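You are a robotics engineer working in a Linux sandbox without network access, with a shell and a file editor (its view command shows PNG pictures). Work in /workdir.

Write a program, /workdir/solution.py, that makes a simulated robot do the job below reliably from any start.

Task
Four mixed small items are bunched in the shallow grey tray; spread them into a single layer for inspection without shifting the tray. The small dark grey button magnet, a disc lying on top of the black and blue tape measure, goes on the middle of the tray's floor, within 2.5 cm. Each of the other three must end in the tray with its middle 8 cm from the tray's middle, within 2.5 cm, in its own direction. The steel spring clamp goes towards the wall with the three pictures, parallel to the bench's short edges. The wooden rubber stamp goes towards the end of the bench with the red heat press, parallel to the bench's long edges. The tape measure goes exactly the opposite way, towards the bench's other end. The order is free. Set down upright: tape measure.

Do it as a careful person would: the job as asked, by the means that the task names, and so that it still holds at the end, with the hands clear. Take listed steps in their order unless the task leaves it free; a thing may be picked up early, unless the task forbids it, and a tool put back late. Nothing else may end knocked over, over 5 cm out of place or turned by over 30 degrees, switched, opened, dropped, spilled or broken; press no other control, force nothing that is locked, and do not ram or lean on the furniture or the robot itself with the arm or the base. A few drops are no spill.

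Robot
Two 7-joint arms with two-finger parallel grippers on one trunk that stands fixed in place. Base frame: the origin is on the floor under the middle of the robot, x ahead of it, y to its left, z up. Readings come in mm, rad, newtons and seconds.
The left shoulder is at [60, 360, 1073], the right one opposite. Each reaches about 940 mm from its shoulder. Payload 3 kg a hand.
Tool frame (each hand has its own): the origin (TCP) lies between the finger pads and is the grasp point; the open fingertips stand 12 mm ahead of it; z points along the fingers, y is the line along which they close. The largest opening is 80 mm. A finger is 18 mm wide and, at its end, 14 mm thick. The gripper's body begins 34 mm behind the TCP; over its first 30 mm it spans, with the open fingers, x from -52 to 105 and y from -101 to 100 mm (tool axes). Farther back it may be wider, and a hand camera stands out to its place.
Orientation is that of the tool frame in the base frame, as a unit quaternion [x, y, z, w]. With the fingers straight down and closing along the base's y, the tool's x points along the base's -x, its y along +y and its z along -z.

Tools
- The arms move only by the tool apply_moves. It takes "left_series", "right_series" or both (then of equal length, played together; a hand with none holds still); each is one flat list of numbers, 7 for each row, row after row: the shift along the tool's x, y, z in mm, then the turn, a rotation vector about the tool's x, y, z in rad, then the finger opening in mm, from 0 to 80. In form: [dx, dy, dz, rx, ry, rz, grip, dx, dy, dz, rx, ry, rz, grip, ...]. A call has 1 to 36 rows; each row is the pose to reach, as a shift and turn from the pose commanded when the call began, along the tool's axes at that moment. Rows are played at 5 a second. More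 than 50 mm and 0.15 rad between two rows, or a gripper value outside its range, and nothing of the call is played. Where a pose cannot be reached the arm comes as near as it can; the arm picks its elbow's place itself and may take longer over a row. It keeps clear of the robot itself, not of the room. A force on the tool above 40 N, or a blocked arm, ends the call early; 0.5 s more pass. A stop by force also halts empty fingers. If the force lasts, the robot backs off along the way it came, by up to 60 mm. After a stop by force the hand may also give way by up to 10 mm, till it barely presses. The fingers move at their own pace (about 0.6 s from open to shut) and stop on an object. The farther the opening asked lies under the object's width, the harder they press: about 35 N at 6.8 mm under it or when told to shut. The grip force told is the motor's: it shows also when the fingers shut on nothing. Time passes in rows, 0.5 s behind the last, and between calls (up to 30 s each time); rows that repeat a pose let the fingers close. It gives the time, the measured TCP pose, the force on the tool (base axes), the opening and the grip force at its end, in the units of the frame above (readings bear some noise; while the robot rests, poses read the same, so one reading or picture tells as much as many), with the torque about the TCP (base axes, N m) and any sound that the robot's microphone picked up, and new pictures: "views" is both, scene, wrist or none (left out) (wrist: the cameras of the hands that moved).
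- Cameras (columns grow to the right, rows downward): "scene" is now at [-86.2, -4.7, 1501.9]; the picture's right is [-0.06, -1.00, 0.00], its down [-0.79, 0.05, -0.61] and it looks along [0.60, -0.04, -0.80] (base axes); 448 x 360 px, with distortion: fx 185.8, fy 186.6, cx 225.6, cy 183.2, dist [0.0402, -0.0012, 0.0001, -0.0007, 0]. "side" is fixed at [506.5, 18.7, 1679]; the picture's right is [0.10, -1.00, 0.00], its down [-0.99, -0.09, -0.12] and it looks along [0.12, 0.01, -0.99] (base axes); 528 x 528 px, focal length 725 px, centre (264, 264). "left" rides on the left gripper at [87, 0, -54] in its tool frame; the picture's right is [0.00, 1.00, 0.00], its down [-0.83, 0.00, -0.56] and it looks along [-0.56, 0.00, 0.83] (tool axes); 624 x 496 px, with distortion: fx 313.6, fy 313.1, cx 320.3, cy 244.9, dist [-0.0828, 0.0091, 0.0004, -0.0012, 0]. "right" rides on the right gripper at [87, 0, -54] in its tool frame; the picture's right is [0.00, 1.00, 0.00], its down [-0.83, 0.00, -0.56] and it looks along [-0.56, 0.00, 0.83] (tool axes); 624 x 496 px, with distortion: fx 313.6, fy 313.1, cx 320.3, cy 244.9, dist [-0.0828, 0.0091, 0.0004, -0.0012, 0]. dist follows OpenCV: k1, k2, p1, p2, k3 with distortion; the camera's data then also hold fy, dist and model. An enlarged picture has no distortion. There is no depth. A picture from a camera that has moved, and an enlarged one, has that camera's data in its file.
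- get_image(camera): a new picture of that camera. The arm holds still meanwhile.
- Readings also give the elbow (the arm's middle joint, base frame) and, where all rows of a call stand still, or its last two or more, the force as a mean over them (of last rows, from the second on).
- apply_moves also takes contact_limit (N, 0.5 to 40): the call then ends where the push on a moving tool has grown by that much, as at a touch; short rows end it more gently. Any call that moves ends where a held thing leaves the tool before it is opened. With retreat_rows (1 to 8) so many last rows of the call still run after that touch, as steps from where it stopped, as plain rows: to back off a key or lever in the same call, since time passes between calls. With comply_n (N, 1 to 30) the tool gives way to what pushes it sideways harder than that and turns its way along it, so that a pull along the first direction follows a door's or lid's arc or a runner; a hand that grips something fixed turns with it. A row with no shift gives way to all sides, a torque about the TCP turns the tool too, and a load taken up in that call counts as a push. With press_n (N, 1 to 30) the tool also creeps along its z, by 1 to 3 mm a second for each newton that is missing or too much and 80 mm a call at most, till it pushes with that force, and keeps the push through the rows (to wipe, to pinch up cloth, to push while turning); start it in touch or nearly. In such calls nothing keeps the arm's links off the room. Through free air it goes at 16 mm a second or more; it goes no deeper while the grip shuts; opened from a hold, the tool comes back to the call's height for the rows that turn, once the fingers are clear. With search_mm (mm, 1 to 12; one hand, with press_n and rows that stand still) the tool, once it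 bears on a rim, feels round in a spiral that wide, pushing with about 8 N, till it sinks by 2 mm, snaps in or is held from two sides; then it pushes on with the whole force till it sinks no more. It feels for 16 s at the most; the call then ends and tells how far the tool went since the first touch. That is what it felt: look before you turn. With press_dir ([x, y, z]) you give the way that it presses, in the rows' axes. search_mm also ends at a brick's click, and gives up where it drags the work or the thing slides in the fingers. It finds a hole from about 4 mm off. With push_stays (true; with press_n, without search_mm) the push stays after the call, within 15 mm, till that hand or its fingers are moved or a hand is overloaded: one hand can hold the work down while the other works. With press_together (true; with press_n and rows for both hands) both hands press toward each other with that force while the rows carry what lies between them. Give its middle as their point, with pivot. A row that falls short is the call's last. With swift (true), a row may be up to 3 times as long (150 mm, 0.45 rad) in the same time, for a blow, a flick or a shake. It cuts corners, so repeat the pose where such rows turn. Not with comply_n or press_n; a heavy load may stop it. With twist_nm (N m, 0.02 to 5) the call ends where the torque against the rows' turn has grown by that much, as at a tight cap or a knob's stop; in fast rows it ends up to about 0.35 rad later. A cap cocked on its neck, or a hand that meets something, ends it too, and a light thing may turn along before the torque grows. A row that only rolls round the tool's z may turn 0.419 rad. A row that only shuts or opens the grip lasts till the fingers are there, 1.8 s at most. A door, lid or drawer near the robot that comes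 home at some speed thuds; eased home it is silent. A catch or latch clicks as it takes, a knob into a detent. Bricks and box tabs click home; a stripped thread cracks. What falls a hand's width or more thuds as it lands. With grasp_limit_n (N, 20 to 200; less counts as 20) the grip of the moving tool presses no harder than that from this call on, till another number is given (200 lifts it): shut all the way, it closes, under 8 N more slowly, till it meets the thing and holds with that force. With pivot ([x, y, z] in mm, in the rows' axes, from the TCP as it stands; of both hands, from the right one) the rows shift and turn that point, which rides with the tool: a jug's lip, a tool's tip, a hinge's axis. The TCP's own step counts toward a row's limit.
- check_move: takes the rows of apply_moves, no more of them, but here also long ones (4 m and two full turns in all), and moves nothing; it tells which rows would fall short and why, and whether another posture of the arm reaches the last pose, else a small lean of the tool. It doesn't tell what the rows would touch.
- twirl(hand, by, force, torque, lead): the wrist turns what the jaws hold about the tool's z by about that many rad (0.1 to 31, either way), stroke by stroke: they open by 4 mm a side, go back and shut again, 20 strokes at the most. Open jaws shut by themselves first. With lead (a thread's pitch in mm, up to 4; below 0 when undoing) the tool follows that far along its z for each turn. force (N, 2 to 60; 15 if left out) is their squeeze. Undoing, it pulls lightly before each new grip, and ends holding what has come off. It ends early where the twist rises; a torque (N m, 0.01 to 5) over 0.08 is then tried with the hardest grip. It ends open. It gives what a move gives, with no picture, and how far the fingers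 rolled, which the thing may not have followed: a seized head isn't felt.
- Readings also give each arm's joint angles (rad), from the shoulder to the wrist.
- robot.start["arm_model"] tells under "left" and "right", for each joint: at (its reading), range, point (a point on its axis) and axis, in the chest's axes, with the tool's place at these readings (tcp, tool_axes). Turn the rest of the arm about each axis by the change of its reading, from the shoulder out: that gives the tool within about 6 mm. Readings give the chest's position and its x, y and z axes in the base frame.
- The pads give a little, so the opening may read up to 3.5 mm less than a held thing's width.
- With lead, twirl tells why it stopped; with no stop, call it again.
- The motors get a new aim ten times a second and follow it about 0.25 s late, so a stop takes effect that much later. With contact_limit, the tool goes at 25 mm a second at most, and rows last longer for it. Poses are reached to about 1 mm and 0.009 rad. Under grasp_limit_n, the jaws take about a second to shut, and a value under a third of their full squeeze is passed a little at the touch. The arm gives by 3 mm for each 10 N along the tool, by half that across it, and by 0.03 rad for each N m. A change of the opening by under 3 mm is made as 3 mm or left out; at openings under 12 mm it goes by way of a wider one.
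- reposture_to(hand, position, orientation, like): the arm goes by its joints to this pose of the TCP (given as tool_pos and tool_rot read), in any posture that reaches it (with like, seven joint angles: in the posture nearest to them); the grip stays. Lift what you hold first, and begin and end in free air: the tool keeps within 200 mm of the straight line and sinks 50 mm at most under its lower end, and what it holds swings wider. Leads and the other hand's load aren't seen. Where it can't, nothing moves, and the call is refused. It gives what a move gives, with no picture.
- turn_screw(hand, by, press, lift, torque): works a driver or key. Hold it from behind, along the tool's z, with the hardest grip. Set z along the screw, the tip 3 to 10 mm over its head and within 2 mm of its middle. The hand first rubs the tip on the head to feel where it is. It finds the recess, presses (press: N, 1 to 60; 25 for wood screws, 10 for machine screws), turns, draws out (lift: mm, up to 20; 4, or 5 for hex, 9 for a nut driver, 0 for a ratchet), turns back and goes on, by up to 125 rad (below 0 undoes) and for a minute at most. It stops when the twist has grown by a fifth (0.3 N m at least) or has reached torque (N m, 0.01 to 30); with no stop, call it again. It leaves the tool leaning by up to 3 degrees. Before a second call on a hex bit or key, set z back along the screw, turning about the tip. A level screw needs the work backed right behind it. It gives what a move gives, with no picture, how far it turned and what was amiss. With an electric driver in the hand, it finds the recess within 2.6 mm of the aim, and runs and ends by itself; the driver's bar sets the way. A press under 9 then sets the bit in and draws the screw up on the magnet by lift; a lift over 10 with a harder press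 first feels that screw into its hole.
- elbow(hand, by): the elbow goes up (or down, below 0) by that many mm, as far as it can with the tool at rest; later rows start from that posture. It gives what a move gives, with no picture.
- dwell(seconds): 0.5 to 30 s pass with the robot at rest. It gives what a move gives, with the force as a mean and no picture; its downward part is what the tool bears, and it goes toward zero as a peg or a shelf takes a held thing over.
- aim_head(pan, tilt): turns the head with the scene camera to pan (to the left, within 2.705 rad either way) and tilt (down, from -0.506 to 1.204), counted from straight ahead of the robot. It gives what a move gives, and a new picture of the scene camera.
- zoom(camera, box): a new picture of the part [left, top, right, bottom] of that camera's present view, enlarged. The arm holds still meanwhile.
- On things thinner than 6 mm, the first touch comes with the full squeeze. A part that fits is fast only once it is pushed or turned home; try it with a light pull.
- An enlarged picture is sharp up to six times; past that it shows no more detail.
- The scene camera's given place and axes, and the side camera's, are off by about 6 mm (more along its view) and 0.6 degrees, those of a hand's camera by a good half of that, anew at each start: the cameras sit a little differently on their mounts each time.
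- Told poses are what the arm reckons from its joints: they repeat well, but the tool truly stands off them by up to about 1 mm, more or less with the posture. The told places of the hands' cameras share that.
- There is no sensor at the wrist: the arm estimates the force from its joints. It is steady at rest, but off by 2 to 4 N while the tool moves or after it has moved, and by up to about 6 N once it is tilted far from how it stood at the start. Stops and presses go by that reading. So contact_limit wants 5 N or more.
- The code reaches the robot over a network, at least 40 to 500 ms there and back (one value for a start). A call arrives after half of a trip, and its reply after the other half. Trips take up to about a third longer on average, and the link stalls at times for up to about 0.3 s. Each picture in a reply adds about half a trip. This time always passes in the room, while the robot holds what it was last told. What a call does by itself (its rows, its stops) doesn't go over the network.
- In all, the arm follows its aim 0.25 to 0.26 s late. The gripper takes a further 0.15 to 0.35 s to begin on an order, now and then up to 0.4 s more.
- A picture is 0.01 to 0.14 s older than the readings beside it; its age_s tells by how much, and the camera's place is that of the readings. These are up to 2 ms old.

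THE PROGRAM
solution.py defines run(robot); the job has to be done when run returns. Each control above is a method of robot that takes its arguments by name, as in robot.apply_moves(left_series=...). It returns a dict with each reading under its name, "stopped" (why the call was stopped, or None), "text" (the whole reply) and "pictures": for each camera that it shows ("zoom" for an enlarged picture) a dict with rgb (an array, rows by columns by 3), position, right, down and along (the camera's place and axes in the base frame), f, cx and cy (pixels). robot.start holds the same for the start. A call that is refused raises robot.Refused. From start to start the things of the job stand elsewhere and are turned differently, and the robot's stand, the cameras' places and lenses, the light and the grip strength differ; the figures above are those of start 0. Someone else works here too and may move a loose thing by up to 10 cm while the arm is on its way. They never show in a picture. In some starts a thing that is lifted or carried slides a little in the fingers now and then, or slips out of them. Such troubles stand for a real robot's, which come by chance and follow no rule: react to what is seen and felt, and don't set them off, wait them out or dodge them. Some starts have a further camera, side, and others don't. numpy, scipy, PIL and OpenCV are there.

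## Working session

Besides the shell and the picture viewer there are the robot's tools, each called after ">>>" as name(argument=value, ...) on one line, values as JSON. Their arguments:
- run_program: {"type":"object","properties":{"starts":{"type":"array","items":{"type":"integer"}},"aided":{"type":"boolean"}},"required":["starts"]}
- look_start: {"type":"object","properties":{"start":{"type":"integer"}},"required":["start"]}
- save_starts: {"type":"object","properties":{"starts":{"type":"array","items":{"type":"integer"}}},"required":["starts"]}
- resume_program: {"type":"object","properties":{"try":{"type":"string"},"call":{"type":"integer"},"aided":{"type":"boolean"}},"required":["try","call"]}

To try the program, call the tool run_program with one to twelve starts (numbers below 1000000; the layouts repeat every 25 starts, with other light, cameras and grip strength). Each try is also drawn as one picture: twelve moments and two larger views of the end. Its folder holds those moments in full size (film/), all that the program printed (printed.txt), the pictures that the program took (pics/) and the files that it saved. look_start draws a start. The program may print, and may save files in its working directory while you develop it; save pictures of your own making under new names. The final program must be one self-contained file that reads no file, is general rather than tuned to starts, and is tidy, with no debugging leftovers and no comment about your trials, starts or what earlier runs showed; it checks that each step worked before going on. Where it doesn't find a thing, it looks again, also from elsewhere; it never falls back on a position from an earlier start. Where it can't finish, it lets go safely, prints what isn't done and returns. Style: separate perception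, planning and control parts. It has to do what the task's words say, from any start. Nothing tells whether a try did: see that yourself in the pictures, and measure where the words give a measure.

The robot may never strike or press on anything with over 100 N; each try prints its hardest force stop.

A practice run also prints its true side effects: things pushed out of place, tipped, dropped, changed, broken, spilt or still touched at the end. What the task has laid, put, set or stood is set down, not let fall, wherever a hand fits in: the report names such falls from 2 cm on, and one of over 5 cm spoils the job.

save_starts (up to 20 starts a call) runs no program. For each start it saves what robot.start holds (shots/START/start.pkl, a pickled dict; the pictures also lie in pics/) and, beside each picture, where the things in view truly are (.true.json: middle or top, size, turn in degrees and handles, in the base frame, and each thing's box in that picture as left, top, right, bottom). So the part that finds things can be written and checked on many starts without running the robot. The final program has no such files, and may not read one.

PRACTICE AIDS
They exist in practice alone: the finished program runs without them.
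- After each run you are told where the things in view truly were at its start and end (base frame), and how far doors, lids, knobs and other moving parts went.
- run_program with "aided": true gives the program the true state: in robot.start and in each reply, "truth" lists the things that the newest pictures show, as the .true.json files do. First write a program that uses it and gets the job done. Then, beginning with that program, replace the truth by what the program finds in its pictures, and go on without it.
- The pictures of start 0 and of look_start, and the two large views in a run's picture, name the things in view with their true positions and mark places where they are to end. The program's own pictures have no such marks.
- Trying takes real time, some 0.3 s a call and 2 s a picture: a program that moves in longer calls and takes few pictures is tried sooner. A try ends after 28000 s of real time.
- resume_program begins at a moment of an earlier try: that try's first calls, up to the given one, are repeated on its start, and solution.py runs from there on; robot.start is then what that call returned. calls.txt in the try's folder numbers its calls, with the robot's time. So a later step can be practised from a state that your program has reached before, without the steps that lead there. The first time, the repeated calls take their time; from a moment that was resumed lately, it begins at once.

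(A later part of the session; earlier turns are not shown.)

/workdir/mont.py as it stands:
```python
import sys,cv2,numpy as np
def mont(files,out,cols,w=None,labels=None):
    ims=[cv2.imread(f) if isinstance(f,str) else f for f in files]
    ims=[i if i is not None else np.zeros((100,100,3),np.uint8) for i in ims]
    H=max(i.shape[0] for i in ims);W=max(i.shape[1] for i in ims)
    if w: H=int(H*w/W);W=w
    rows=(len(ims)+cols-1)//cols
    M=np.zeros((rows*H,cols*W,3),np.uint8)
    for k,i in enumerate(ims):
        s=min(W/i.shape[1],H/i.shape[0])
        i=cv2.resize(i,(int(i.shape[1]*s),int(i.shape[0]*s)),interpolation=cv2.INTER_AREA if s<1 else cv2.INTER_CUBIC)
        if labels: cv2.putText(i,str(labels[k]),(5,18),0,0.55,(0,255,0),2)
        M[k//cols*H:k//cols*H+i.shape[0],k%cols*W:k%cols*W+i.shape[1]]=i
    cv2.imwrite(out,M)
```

View /workdir/v/scenes.png

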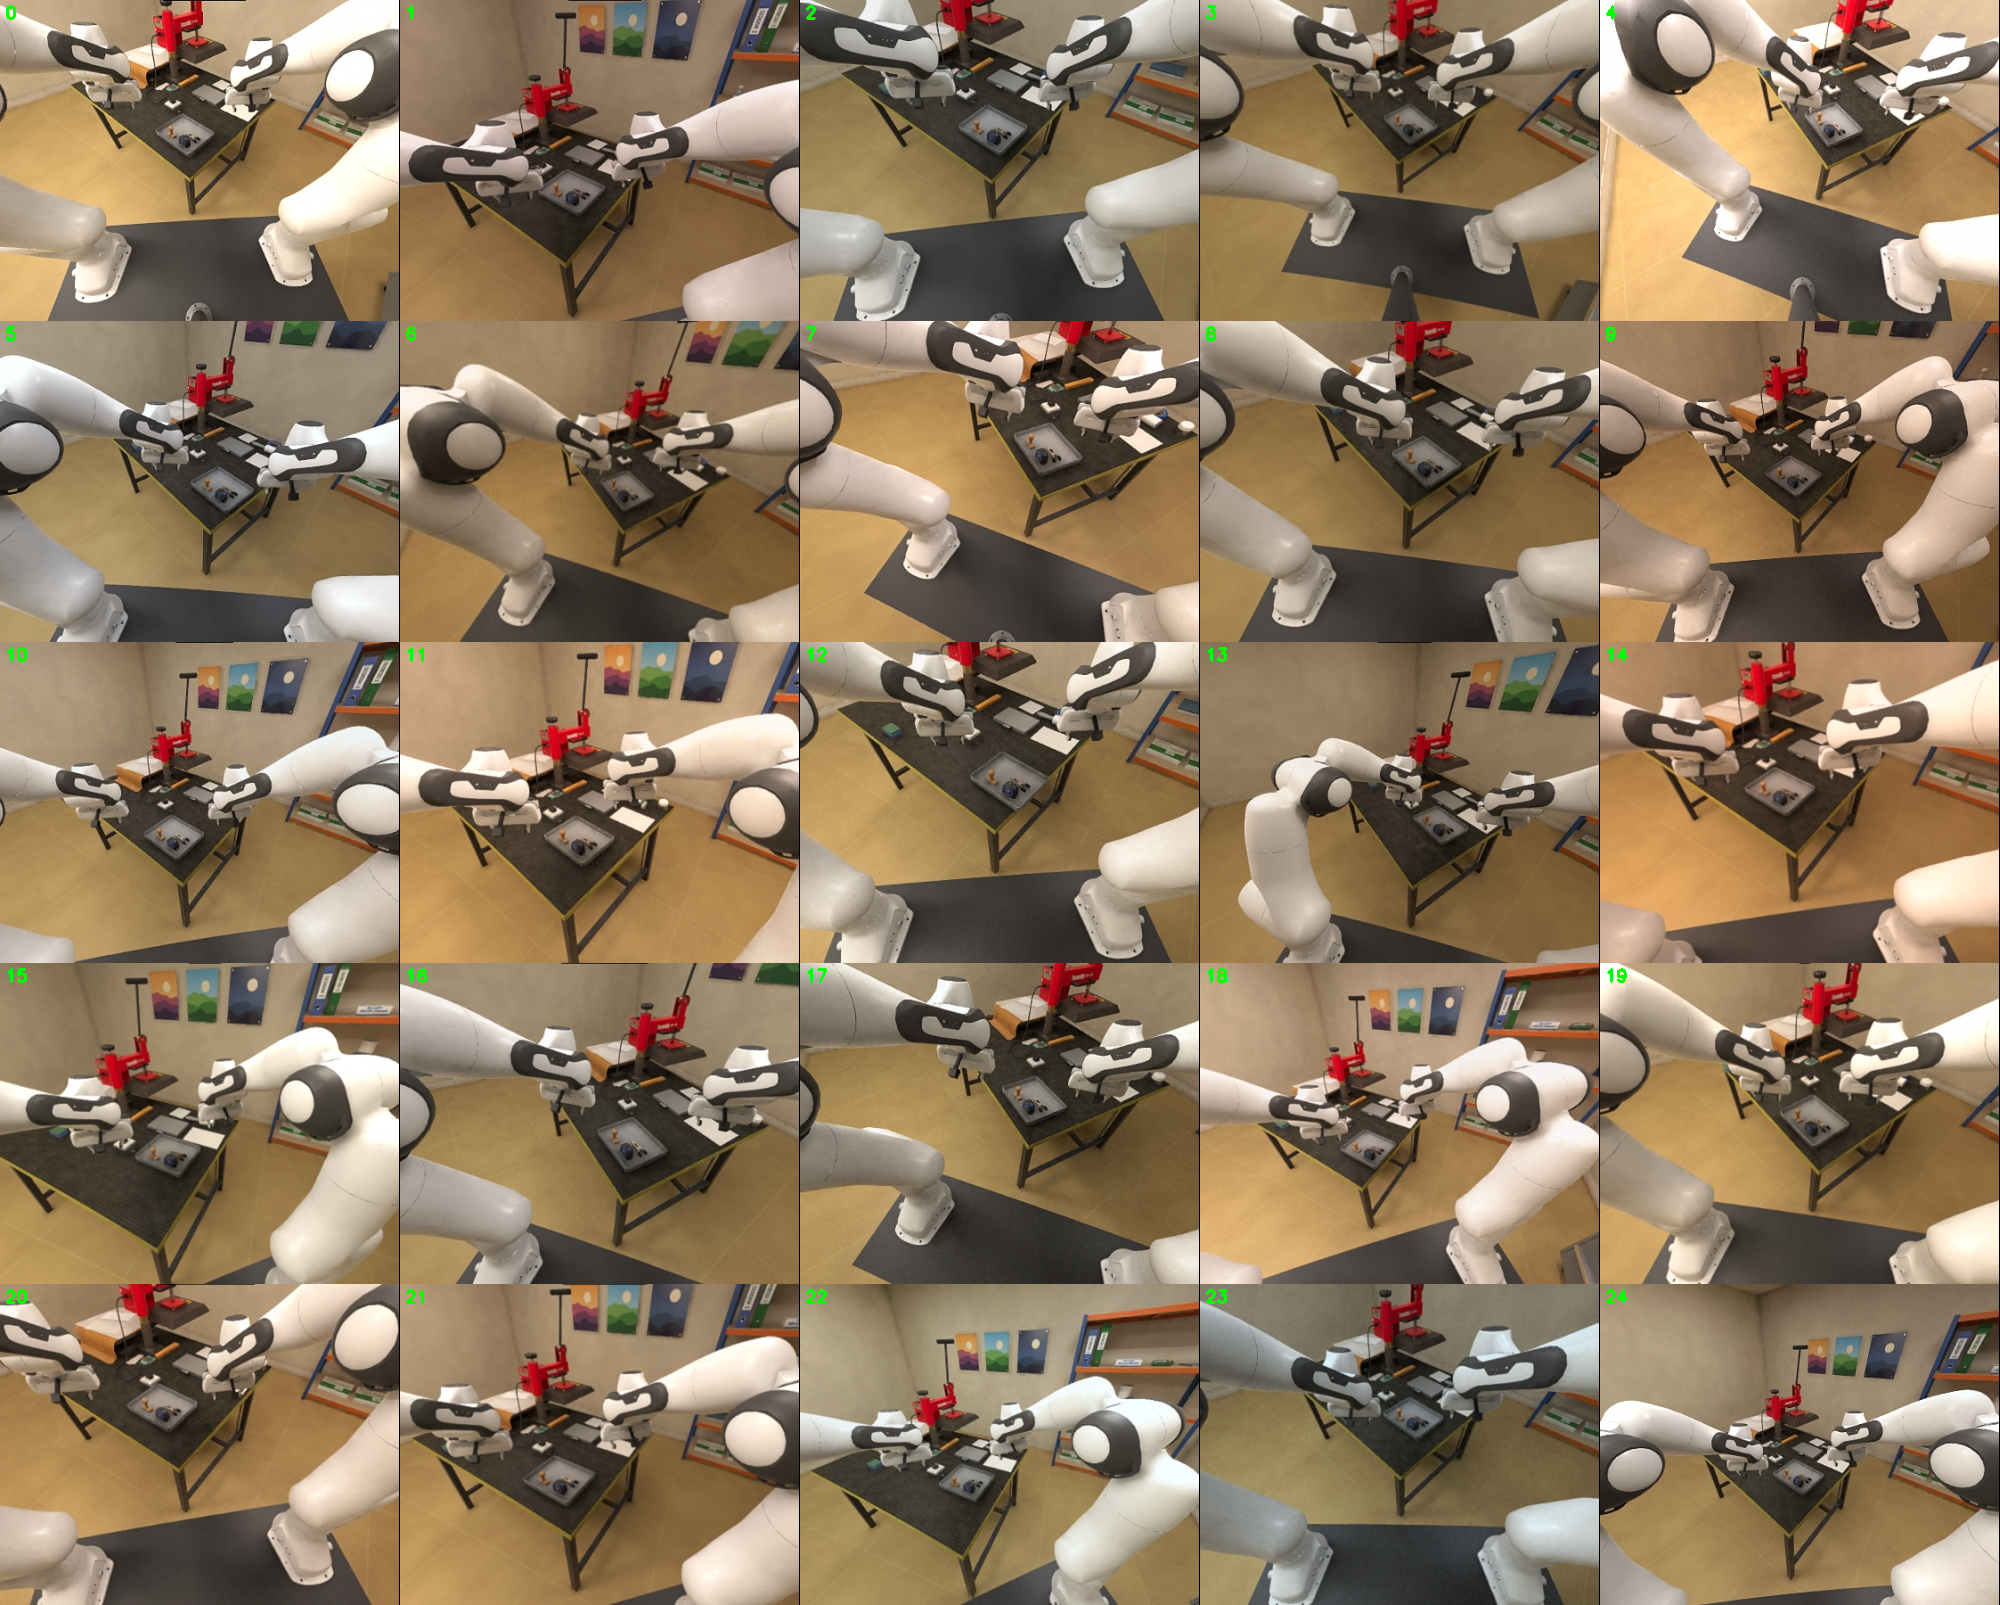

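View /workdir/v/sides.png

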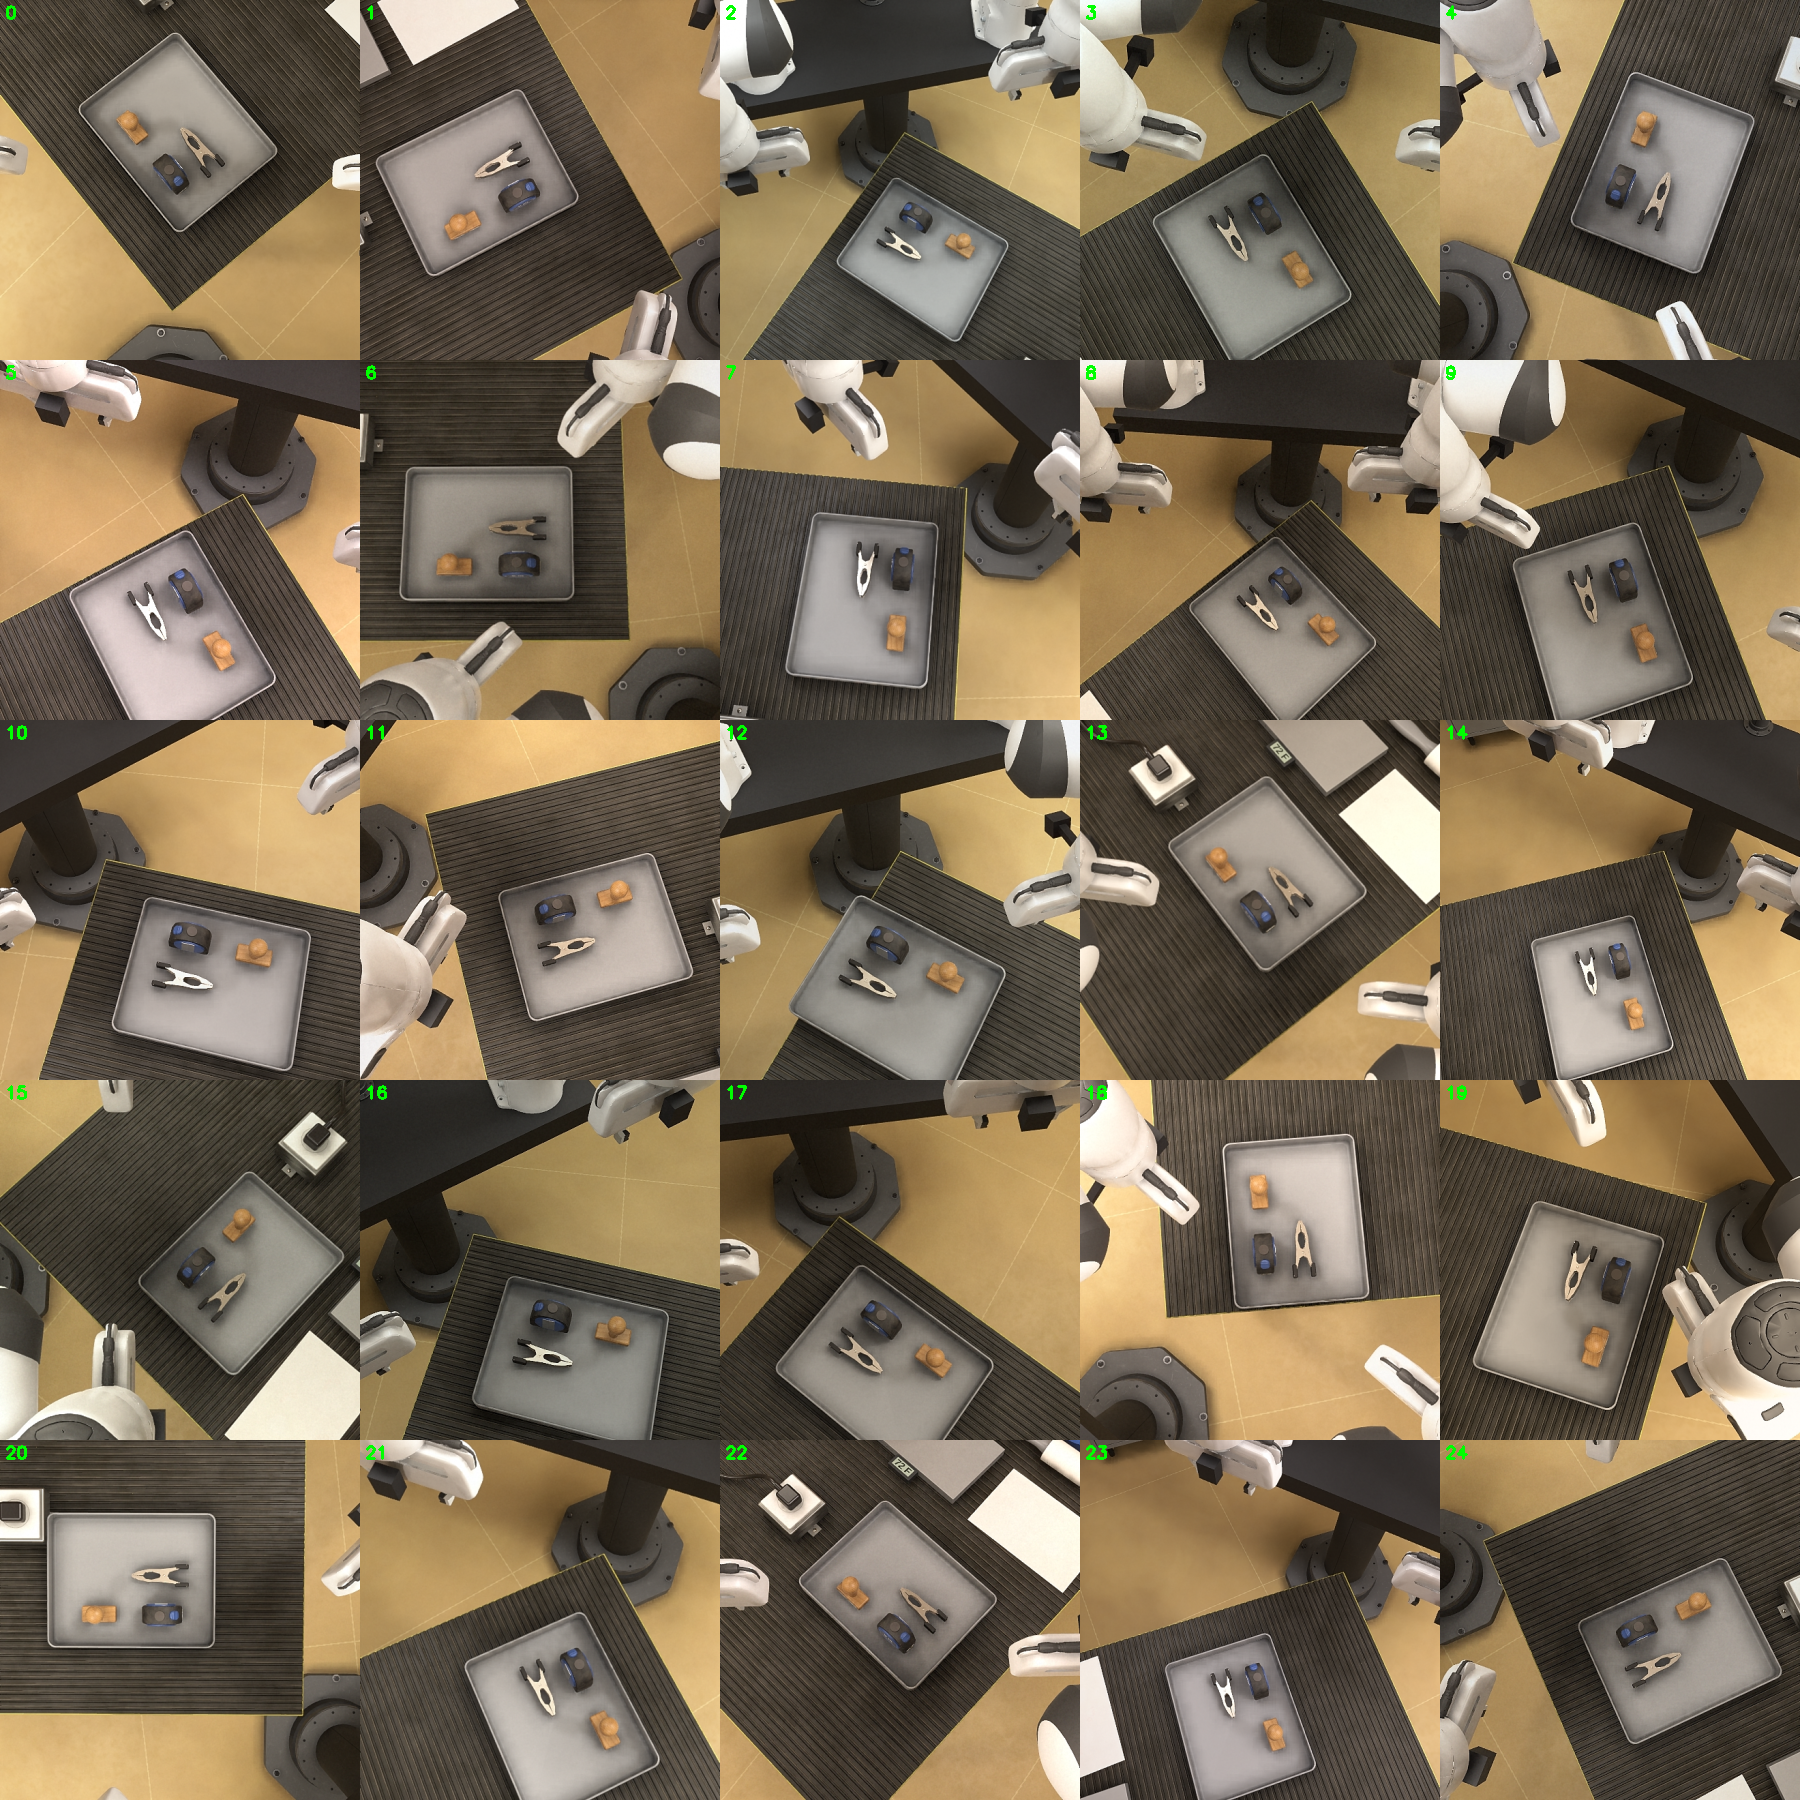

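```bash
cd /workdir; cat shots/23/pics/000_side.true.json; echo; python3 -c "
from mont import *
import json
ims=[]
for s in [0,6,7,10,15,20]:
    im=cv2.imread(f'shots/{s}/pics/000_side.png')
    t=[t for t in json.load(open(f'shots/{s}/pics/000_side.true.json'))['things'] if t['name'].startswith('tray') and 'box' in t][0]
    l,tp,r,b=t['box']; ims.append(cv2.resize(im[max(tp,0):b,max(l,0):r],None,fx=2.2,fy=2.2,interpolation=cv2.INTER_CUBIC))
mont(ims,'v/a.png',3)
mont([f'shots/{s}/pics/000_{c}.png' for s in (1,2,8) for c in ('left','right')],'v/b.png',2)
"
```

```text
{"time_s": 0.0, "things": [{"name": "rubber stamp", "centre": [798.0, 37.0, 803.0], "size": [62.0, 32.0, 78.0], "yaw": -135.0, "tilt": 0, "foot_top_z": [764.0, 842.0], "handles": [[798.0, 37.0, 825.0]], "box": [268, 407, 302, 457]}, {"name": "tray for finished work", "top": [798.0, -48.0, 764.0], "size": [284.0, 224.0], "yaw": -135.0}, {"name": "steel spring clamp", "centre": [762.0, -83.0, 773.0], "size": [100.0, 21.0, 18.0], "yaw": -135.0, "tilt": 0, "foot_top_z": [764.0, 782.0], "box": [210, 335, 228, 407]}, {"name": "button magnet", "centre": [717.0, -42.0, 833.0], "size": [18.0, 18.0, 5.0], "yaw": -137.0, "tilt": 7, "foot_top_z": [829.0, 837.0], "box": [254, 341, 267, 355]}, {"name": "tape measure", "centre": [716.0, -44.0, 797.0], "size": [72.0, 32.0, 67.0], "yaw": -135.0, "tilt": 1, "foot_top_z": [764.0, 831.0], "box": [242, 327, 278, 382]}, {"name": "clamp arm", "centre": [777.0, -98.0, 773.0], "moves": "turns", "axis": [0.0, 0.0, 1.0], "pivot": [764.0, -96.0, 773.0], "now": 0.0, "shut_open": [-32.0, 0.0], "box": [191, 342, 225, 408]}]}
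```

View /workdir/v/a.png

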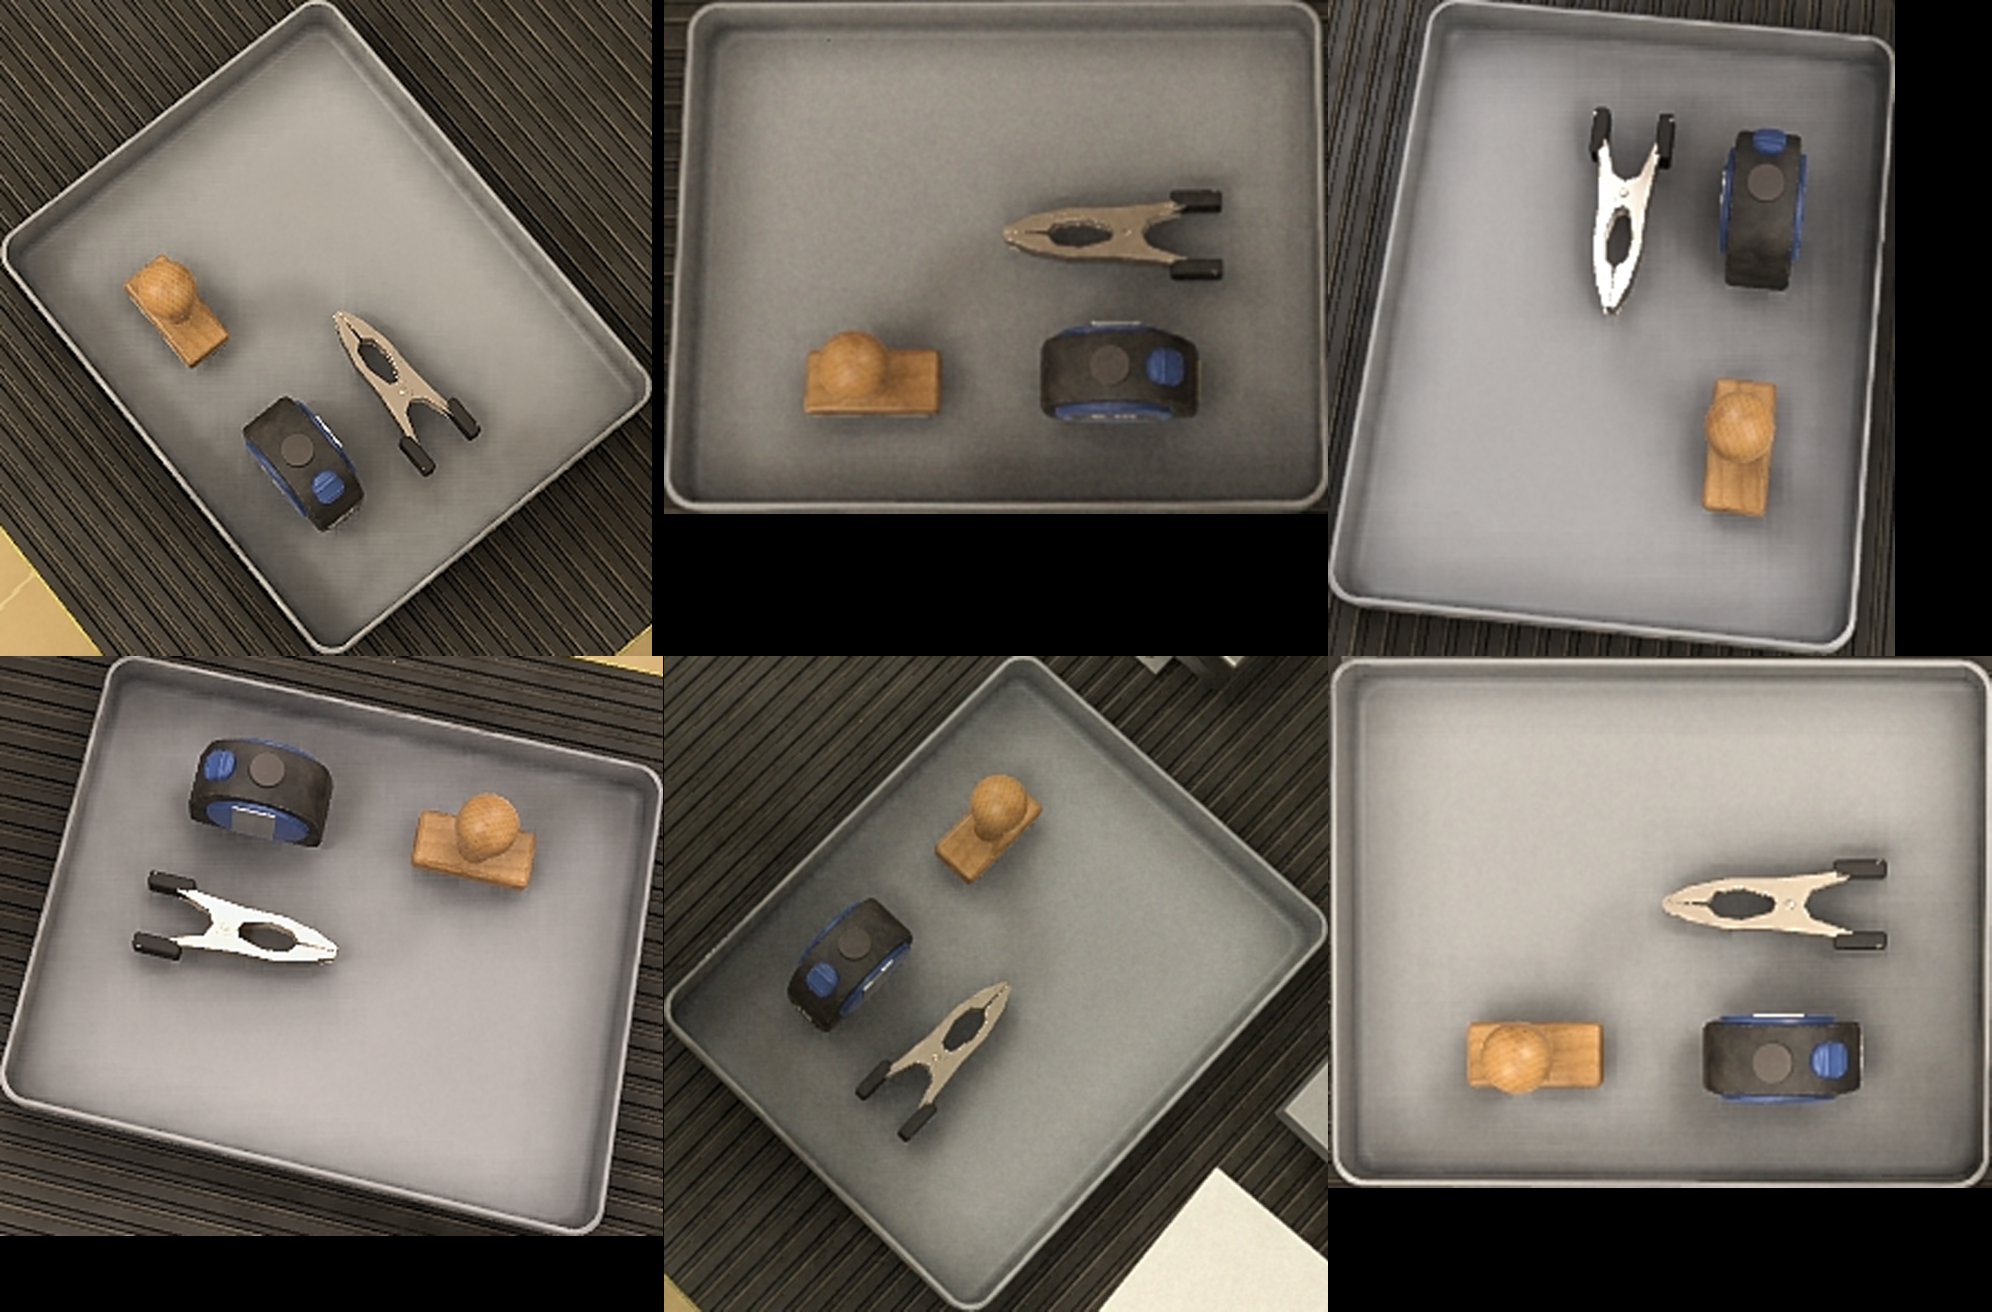

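View /workdir/v/b.png

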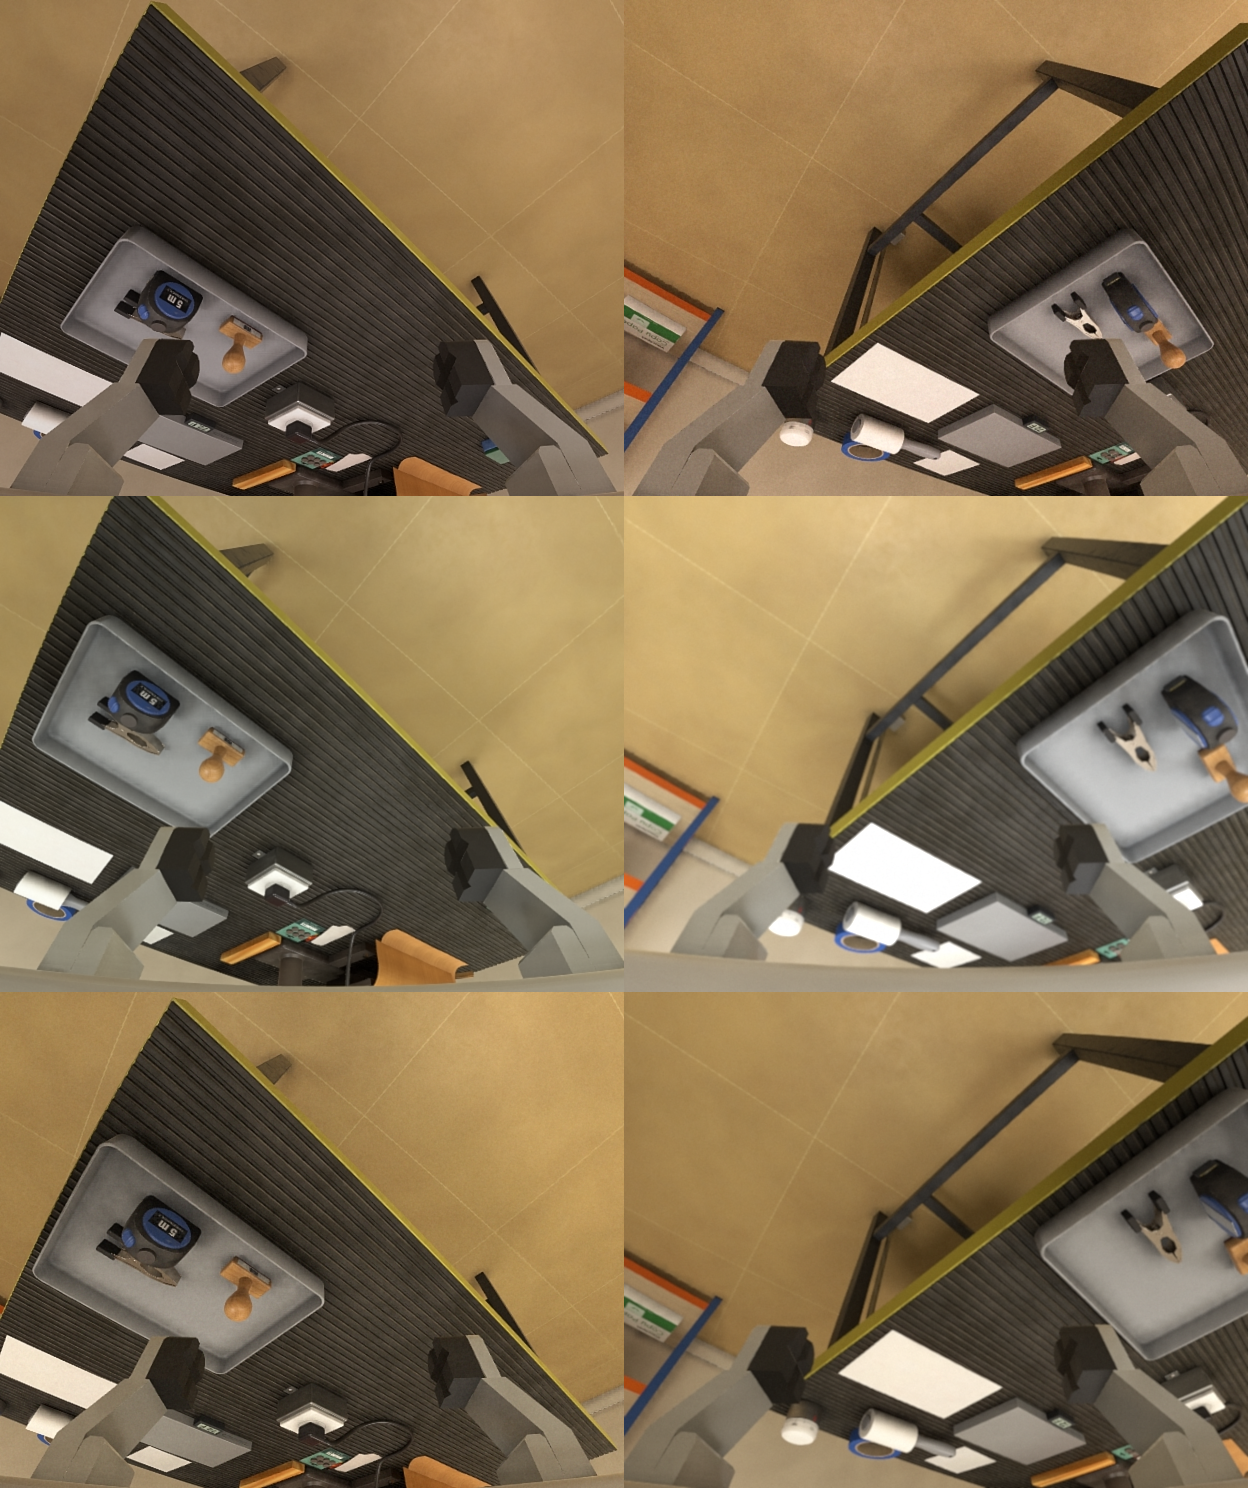

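```bash
cd /workdir; cat > explib.py <<'E'
import numpy as np, pickle, cv2
from scipy.spatial.transform import Rotation as Rot
DOWN=np.diag([-1.,1,-1])
def Rz(a): return Rot.from_euler('z',a,degrees=True).as_matrix()
def Ry(a): return Rot.from_euler('y',a,degrees=True).as_matrix()
def Rx(a): return Rot.from_euler('x',a,degrees=True).as_matrix()
def ori(yaw,pitch=0,roll=0): return Rz(yaw)@DOWN@Ry(pitch)@Rx(roll)
CAM=np.array([87.,0,-54])
class X:
    def __init__(s,robot): s.r=robot; s.last=robot.start; s.grip={'left':80,'right':80}; s.log=[]
    def pose(s,h): return np.array(s.last[h+'_tool_pos']),Rot.from_quat(s.last[h+'_tool_rot']).as_matrix()
    def rows(s,h,p,R,grip,step=40,ang=0.13):
        p0,R0=s.pose(h); d=R0.T@(np.array(p)-p0); w=Rot.from_matrix(R0.T@R).as_rotvec()
        n=max(1,int(np.ceil(max(np.linalg.norm(d)/step,np.linalg.norm(w)/ang))))
        return [[*(d*k/n),*(w*k/n),grip] for k in range(1,n+1)]
    def go(s,h,p,R=None,grip=None,step=40,**kw):
        if R is None: R=s.pose(h)[1]
        if grip is not None: s.grip[h]=grip
        rows=s.rows(h,p,R,s.grip[h],step)[:36]
        s.last=s.r.apply_moves(**{h+'_series':[float(v) for r in rows for v in r]},**kw)
        q,Q=s.pose(h)
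        print('go',h,np.round(p,1),'err',np.round(q-p,1),round(np.degrees(Rot.from_matrix(Q.T@R).magnitude()),2),'stop',s.last['stopped'],'F',s.last[h+'_contact_force'],'open',s.last[h+'_opening'],s.last[h+'_grasp_force'],'q',s.last[h+'_joint angles'],'t',s.last['time'])
        return s.last
    def snap(s,cam,tag,box=None):
        r=s.r.get_image(camera=cam) if box is None else s.r.zoom(camera=cam,box=box)
        pic=r['pictures'][cam if box is None else 'zoom']
        s.log.append(dict(tag=tag,cam=cam,pic=pic,truth=r.get('truth'),read={k:v for k,v in s.last.items() if k not in('pictures','truth')}))
        return r
    def save(s,name='log.pkl'): pickle.dump(s.log,open(name,'wb'))
def thing(truth,name):
    for t in truth:
        if t['name'].startswith(name) and ('centre' in t or 'top' in t): return t
E
cat > e1.py <<'E'
def run(robot):
    x=X(robot)
    print(robot.start['truth'])
    x.go('left',[520,230,1100],ori(0))
    # right camera looks along +y, level
    R=ori(90,-56); print(R@np.array([-.56,0,.83]))
    if (R@np.array([-.56,0,.83]))[2]<-0.3: R=ori(90,56)
    x.go('right',np.array([520,-150,1140])-R@CAM,R)
    for yaw in (0,90,45,-45,-90,-135,-180):
        x.go('left',[520,230,1100],ori(yaw))
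        r=x.snap('right',f'hand{yaw}')
        r=x.snap('right',f'handz{yaw}',[200,130,440,322])
        if yaw==0: print(r['text']); print({k:v for k,v in r['pictures']['zoom'].items() if k!='rgb'}, r.keys())
        if yaw in(90,-90):
            x.go('left',[520,230,1100],ori(yaw),grip=20); x.go('left',[520,230,1100],ori(yaw))
            x.snap('right',f'fing{yaw}',[270,230,370,310])
            x.go('left',[520,230,1100],ori(yaw),grip=80)
    x.go('left',[520,230,1100],ori(-90))
    x.go('left',[520,230,1100],ori(0))
    # from the finger side
    R=ori(90,0)@Ry(90); 
    if R[1,2]>0: R=ori(90,0)@Ry(-90)
    R=Rx(-80)@ori(0)
    print(R)
    c=robot.check_move(left_series=[float(v) for v in x.rows('left',[520,180,1140],R,80)[-1]]); print(c['text'],c.keys())
    x.go('left',[520,180,1140],R)
    x.snap('right','front'); x.snap('right','frontz',[200,130,440,322])
    c=robot.check_move(left_series=[float(v) for r in x.rows('left',[950,0,900],ori(0),80) for v in r]); print(c['text'],{k:v for k,v in c.items() if k!='text'})
    x.save()
E
cat explib.py e1.py > solution.py
```

```text
(no output)
```

>>> run_program(starts=[0], aided=true)

```text
start 0: the program ran to its end; ended at 50 s after 38 calls; force stops 0; side effects: none; picture: runs/003_start0/film.png
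truly, at the start (base frame, mm): rubber stamp middle [705.0, 129.0, 803.0], turned -135.0 degrees; tray for finished work top [705.0, 45.0, 764.0], turned -135.0 degrees; steel spring clamp middle [669.0, 10.0, 773.0], turned -135.0 degrees; button magnet middle [624.0, 50.0, 833.0], turned -137.0 degrees; tape measure middle [623.0, 48.0, 797.0], turned -135.0 degrees; clamp arm middle [685.0, -6.0, 773.0], turned to 0.0 degrees (shut -32.0, open 0.0); tray for finished work middle [705.0, 45.0, 777.0], turned -135.0 degrees; sunset transfer middle [958.0, -357.0, 760.0], its own corners [[981.0, -217.0, 760.0], [821.0, -394.0, 760.0], [936.0, -497.0, 760.0], [1095.0, -320.0, 760.0]], 100% lying open
truly, at the end (base frame, mm): rubber stamp middle [705.0, 129.0, 803.0], turned -135.0 degrees; tray for finished work top [705.0, 45.0, 764.0], turned -135.0 degrees; steel spring clamp middle [669.0, 10.0, 773.0], turned -135.0 degrees; button magnet middle [624.0, 50.0, 833.0], turned -137.0 degrees; tape measure middle [623.0, 48.0, 797.0], turned -135.0 degrees; tray for finished work middle [705.0, 45.0, 777.0], turned -135.0 degrees; clamp arm middle [685.0, -6.0, 773.0], turned to 0.0 degrees (shut -32.0, open 0.0)
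truly, parts that move: clamp arm turns from -32 (shut) to 0 (open) degrees: 0 at the start, 0 to 0 on the way, 0 at the end
48 stop None F [-1.6, 0.1, 0.8] open 80.0 0.1 q [0.288, -0.23, -0.014, 2.25, 0.0, 1.121, -1.29] t 31.8
go left [ 520  230 1100] err [ 0.2  0.6 -0.2] 0.26 stop None F [-0.7, 1.6, 0.3] open 80.0 0.0 q [0.363, -0.232, -0.082, 2.251, -0.024, 1.119, -2.063] t 34.0
go left [ 520  230 1100] err [-0.1 -0.5 -0.3] 0.43 stop None F [0.0, 1.3, -1.8] open 80.0 0.0 q [0.44, -0.236, -0.154, 2.253, -0.038, 1.117, -2.841] t 37.2
go left [ 520  230 1100] err [-0.3 -0.3 -0.1] 0.55 stop None F [-0.9, 1.5, 1.9] open 80.0 0.2 q [0.284, -0.23, -0.01, 2.25, 0.002, 1.122, -1.288] t 41.6
go left [ 520  230 1100] err [ 0.2 -0.2  0.2] 0.38 stop None F [-1.3, 2.1, 0.1] open 80.0 0.0 q [0.133, -0.23, 0.134, 2.248, 0.03, 1.126, 0.25] t 45.1
[[-1.          0.          0.        ]
 [ 0.          0.17364818 -0.98480775]
 [ 0.         -0.98480775 -0.17364818]]
every row is in reach dict_keys(['stopped', 'text', 'every row is in reach', 'truth', 'pictures'])
go left [ 520  180 1140] err [-0.6  0.5  0.9] 0.32 stop None F [1.0, 3.4, 1.1] open 80.0 0.0 q [0.239, -0.154, -0.265, 2.375, 1.389, 1.461, -0.644] t 48.5
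left hand would fall short: row 11, 12, 13, 14 (row 11: the arm is stretched; short by 36.0 mm and 0.087 rad; no clear posture reaches the last pose from here) {'stopped': None, 'left hand would fall short': 'row 11, 12, 13, 14 (row 11: the arm is stretched; short by 36.0 mm and 0.087 rad; no clear posture reaches the last pose from here)', 'truth': [{'name': 'rubber stamp', 'centre': [705.0, 129.0, 803.0], 'size': [62.0, 32.0, 78.0], 'yaw': -135.0, 'tilt': 0, 'foot_top_z': [764.0, 842.0], 'handles': [[705.0, 129.0, 825.0]]}, {'name': 'tray for finished work', 'top': [705.0, 45.0, 764.0], 'size': [284.0, 224.0], 'yaw': -135.0}, {'name': 'steel spring clamp', 'centre': [669.0, 10.0, 773.0], 'size': [100.0, 21.0, 18.0], 'yaw': -135.0, 'tilt': 0, 'foot_top_z': [764.0, 782.0]}, {'name': 'button magnet', 'centre': [624.0, 50.0, 833.0], 'size': [18.0, 18.0, 5.0], 'yaw': -137.0, 'tilt': 7, 'foot_top_z': [829.0, 837.0]}, {'name': 'tape measure', 'centre': [623.0, 48.0, 797.0], 'size': [72.0, 32.0, 67.0], 'yaw': -135.0, 'tilt': 1, 'foot_top_z': [764.0, 831.0]}, {'name': 'tray for finished work', 'centre': [705.0, 45.0, 777.0], 'size': [300.0, 240.0, 35.0], 'yaw': -135.0, 'tilt': 0, 'foot_top_z': [760.0, 795.0]}, {'name': 'clamp arm', 'centre': [685.0, -6.0, 773.0], 'moves': 'turns', 'axis': [0.0, 0.0, 1.0], 'pivot': [671.0, -4.0, 773.0], 'now': 0.0, 'shut_open': [-32.0, 0.0]}], 'pictures': {}}
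```

```bash
cd /workdir; ls runs/003_start0 runs/003_start0/pics | head -70; head -c 3500 runs/003_start0/printed.txt | tail -c 2000; python3 -c "
from mont import *
import pickle,glob
L=pickle.load(open(glob.glob('runs/003_start0/**/log.pkl',recursive=True)[0],'rb'))
z=[l for l in L if l['tag'] in('handz0','handz90','handz-90','handz-180','frontz','fing90')]
mont([l['pic']['rgb'][...,::-1].copy() for l in z],'v/a.png',3,labels=[l['tag'] for l in z])
print([l['pic']['rgb'].shape for l in z])
"
```

```text
runs/003_start0:
calls.txt
film
film.png
log.pkl
pics
printed.txt
solution.py

runs/003_start0/pics:
000_left.json
000_left.png
000_right.json
000_right.png
000_scene.json
000_scene.png
000_side.json
000_side.png
005_right.json
005_right.png
006_zoom.json
006_zoom.png
009_right.json
009_right.png
010_zoom.json
010_zoom.png
013_zoom.json
013_zoom.png
017_right.json
017_right.png
018_zoom.json
018_zoom.png
021_right.json
021_right.png
022_zoom.json
022_zoom.png
024_right.json
024_right.png
025_zoom.json
025_zoom.png
029_zoom.json
029_zoom.png
033_right.json
033_right.png
034_zoom.json
034_zoom.png
036_right.json
036_right.png
037_zoom.json
037_zoom.png
044_right.json
044_right.png
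045_zoom.json
045_zoom.png
.255] t 1.3
[2.22321986e-16 1.00124921e+00 1.30930750e-04]
go right [ 520.   -56.6 1181.9] err [0.  0.1 0.7] 0.42 stop None F [-1.3, -1.5, 0.3] open 80.0 0.0 q [0.401, -0.204, -0.037, 2.208, 1.101, 1.042, -1.77] t 5.1
go left [ 520  230 1100] err [0.1 0.  0.9] 0.16 stop None F [-1.2, 1.1, -0.3] open 80.0 0.1 q [0.14, -0.232, 0.126, 2.248, 0.033, 1.126, 0.251] t 6.1
2.52 times; it has an f, cx and cy of its own
{'position': array([ 519.7, -150.1, 1139.9]), 'right': array([-1.    , -0.0038, -0.0017]), 'down': array([-0.0017, -0.0019,  1.    ]), 'along': array([-0.0039,  1.    ,  0.0019]), 'f': 791.7, 'cx': 312.0, 'cy': 298.0, 'age_s': 0.097} dict_keys(['stopped', 'text', '2.52 times; it has an f, cx and cy of its own', 'truth', 'pictures'])
go left [ 520  230 1100] err [ 0.2 -0.4 -0.4] 0.3 stop None F [-0.6, 0.5, 1.4] open 80.0 0.0 q [-0.017, -0.241, 0.278, 2.253, 0.07, 1.119, 1.787] t 10.5
go left [ 520  230 1100] err [-0.2  0.1 -0.5] 0.27 stop None F [-0.5, 0.4, 1.1] open 19.6 0.1 q [-0.019, -0.241, 0.276, 2.253, 0.07, 1.119, 1.789] t 13.0
go left [ 520  230 1100] err [0.1 0.1 0.6] 0.48 stop None F [-1.0, -0.1, 0.9] open 19.6 0.0 q [-0.019, -0.237, 0.272, 2.244, 0.079, 1.129, 1.782] t 14.0
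go left [ 520  230 1100] err [ 0.   0.4 -0.4] 0.3 stop None F [-1.3, 0.8, 0.0] open 80.0 0.0 q [-0.019, -0.237, 0.276, 2.246, 0.07, 1.129, 1.789] t 16.1
go left [ 520  230 1100] err [-0.2  0.4  0.1] 0.26 stop None F [-1.7, 2.1, 0.7] open 80.0 0.1 q [0.061, -0.237, 0.202, 2.253, 0.049, 1.121, 1.021] t 18.4
go left [ 520  230 1100] err [-0.1 -0.9  0.6] 0.26 stop None F [-0.2, 1.0, -0.2] open 80.0 0.0 q [0.215, -0.23, 0.059, 2.25, 0.01, 1.121, -0.518] t 22.8
go left [ 520  230 1100] err [ 0.   0.8 -0.1] 0.4 stop None F [-0.4, 0.1, 1.2] open 80.0 0.1 q [0.29, -0.23, -0.016, 2.251, 0.002, 1.121, -1.295] t 25.9
go left [ 520  230 1100] err [ 0.  -0.9  0.1] 0.23 stop None F [-0.2, 0.4, 1.0] open 19.9 0.1 q [0.29, -0.229, -0.012, 2.248, -0.005, 1.124, -1.29] t 28.7
go left [ 520  230 1100[(497, 624, 3), (497, 624, 3), (497, 624, 3), (497, 624, 3), (497, 624, 3), (497, 624, 3)]
```

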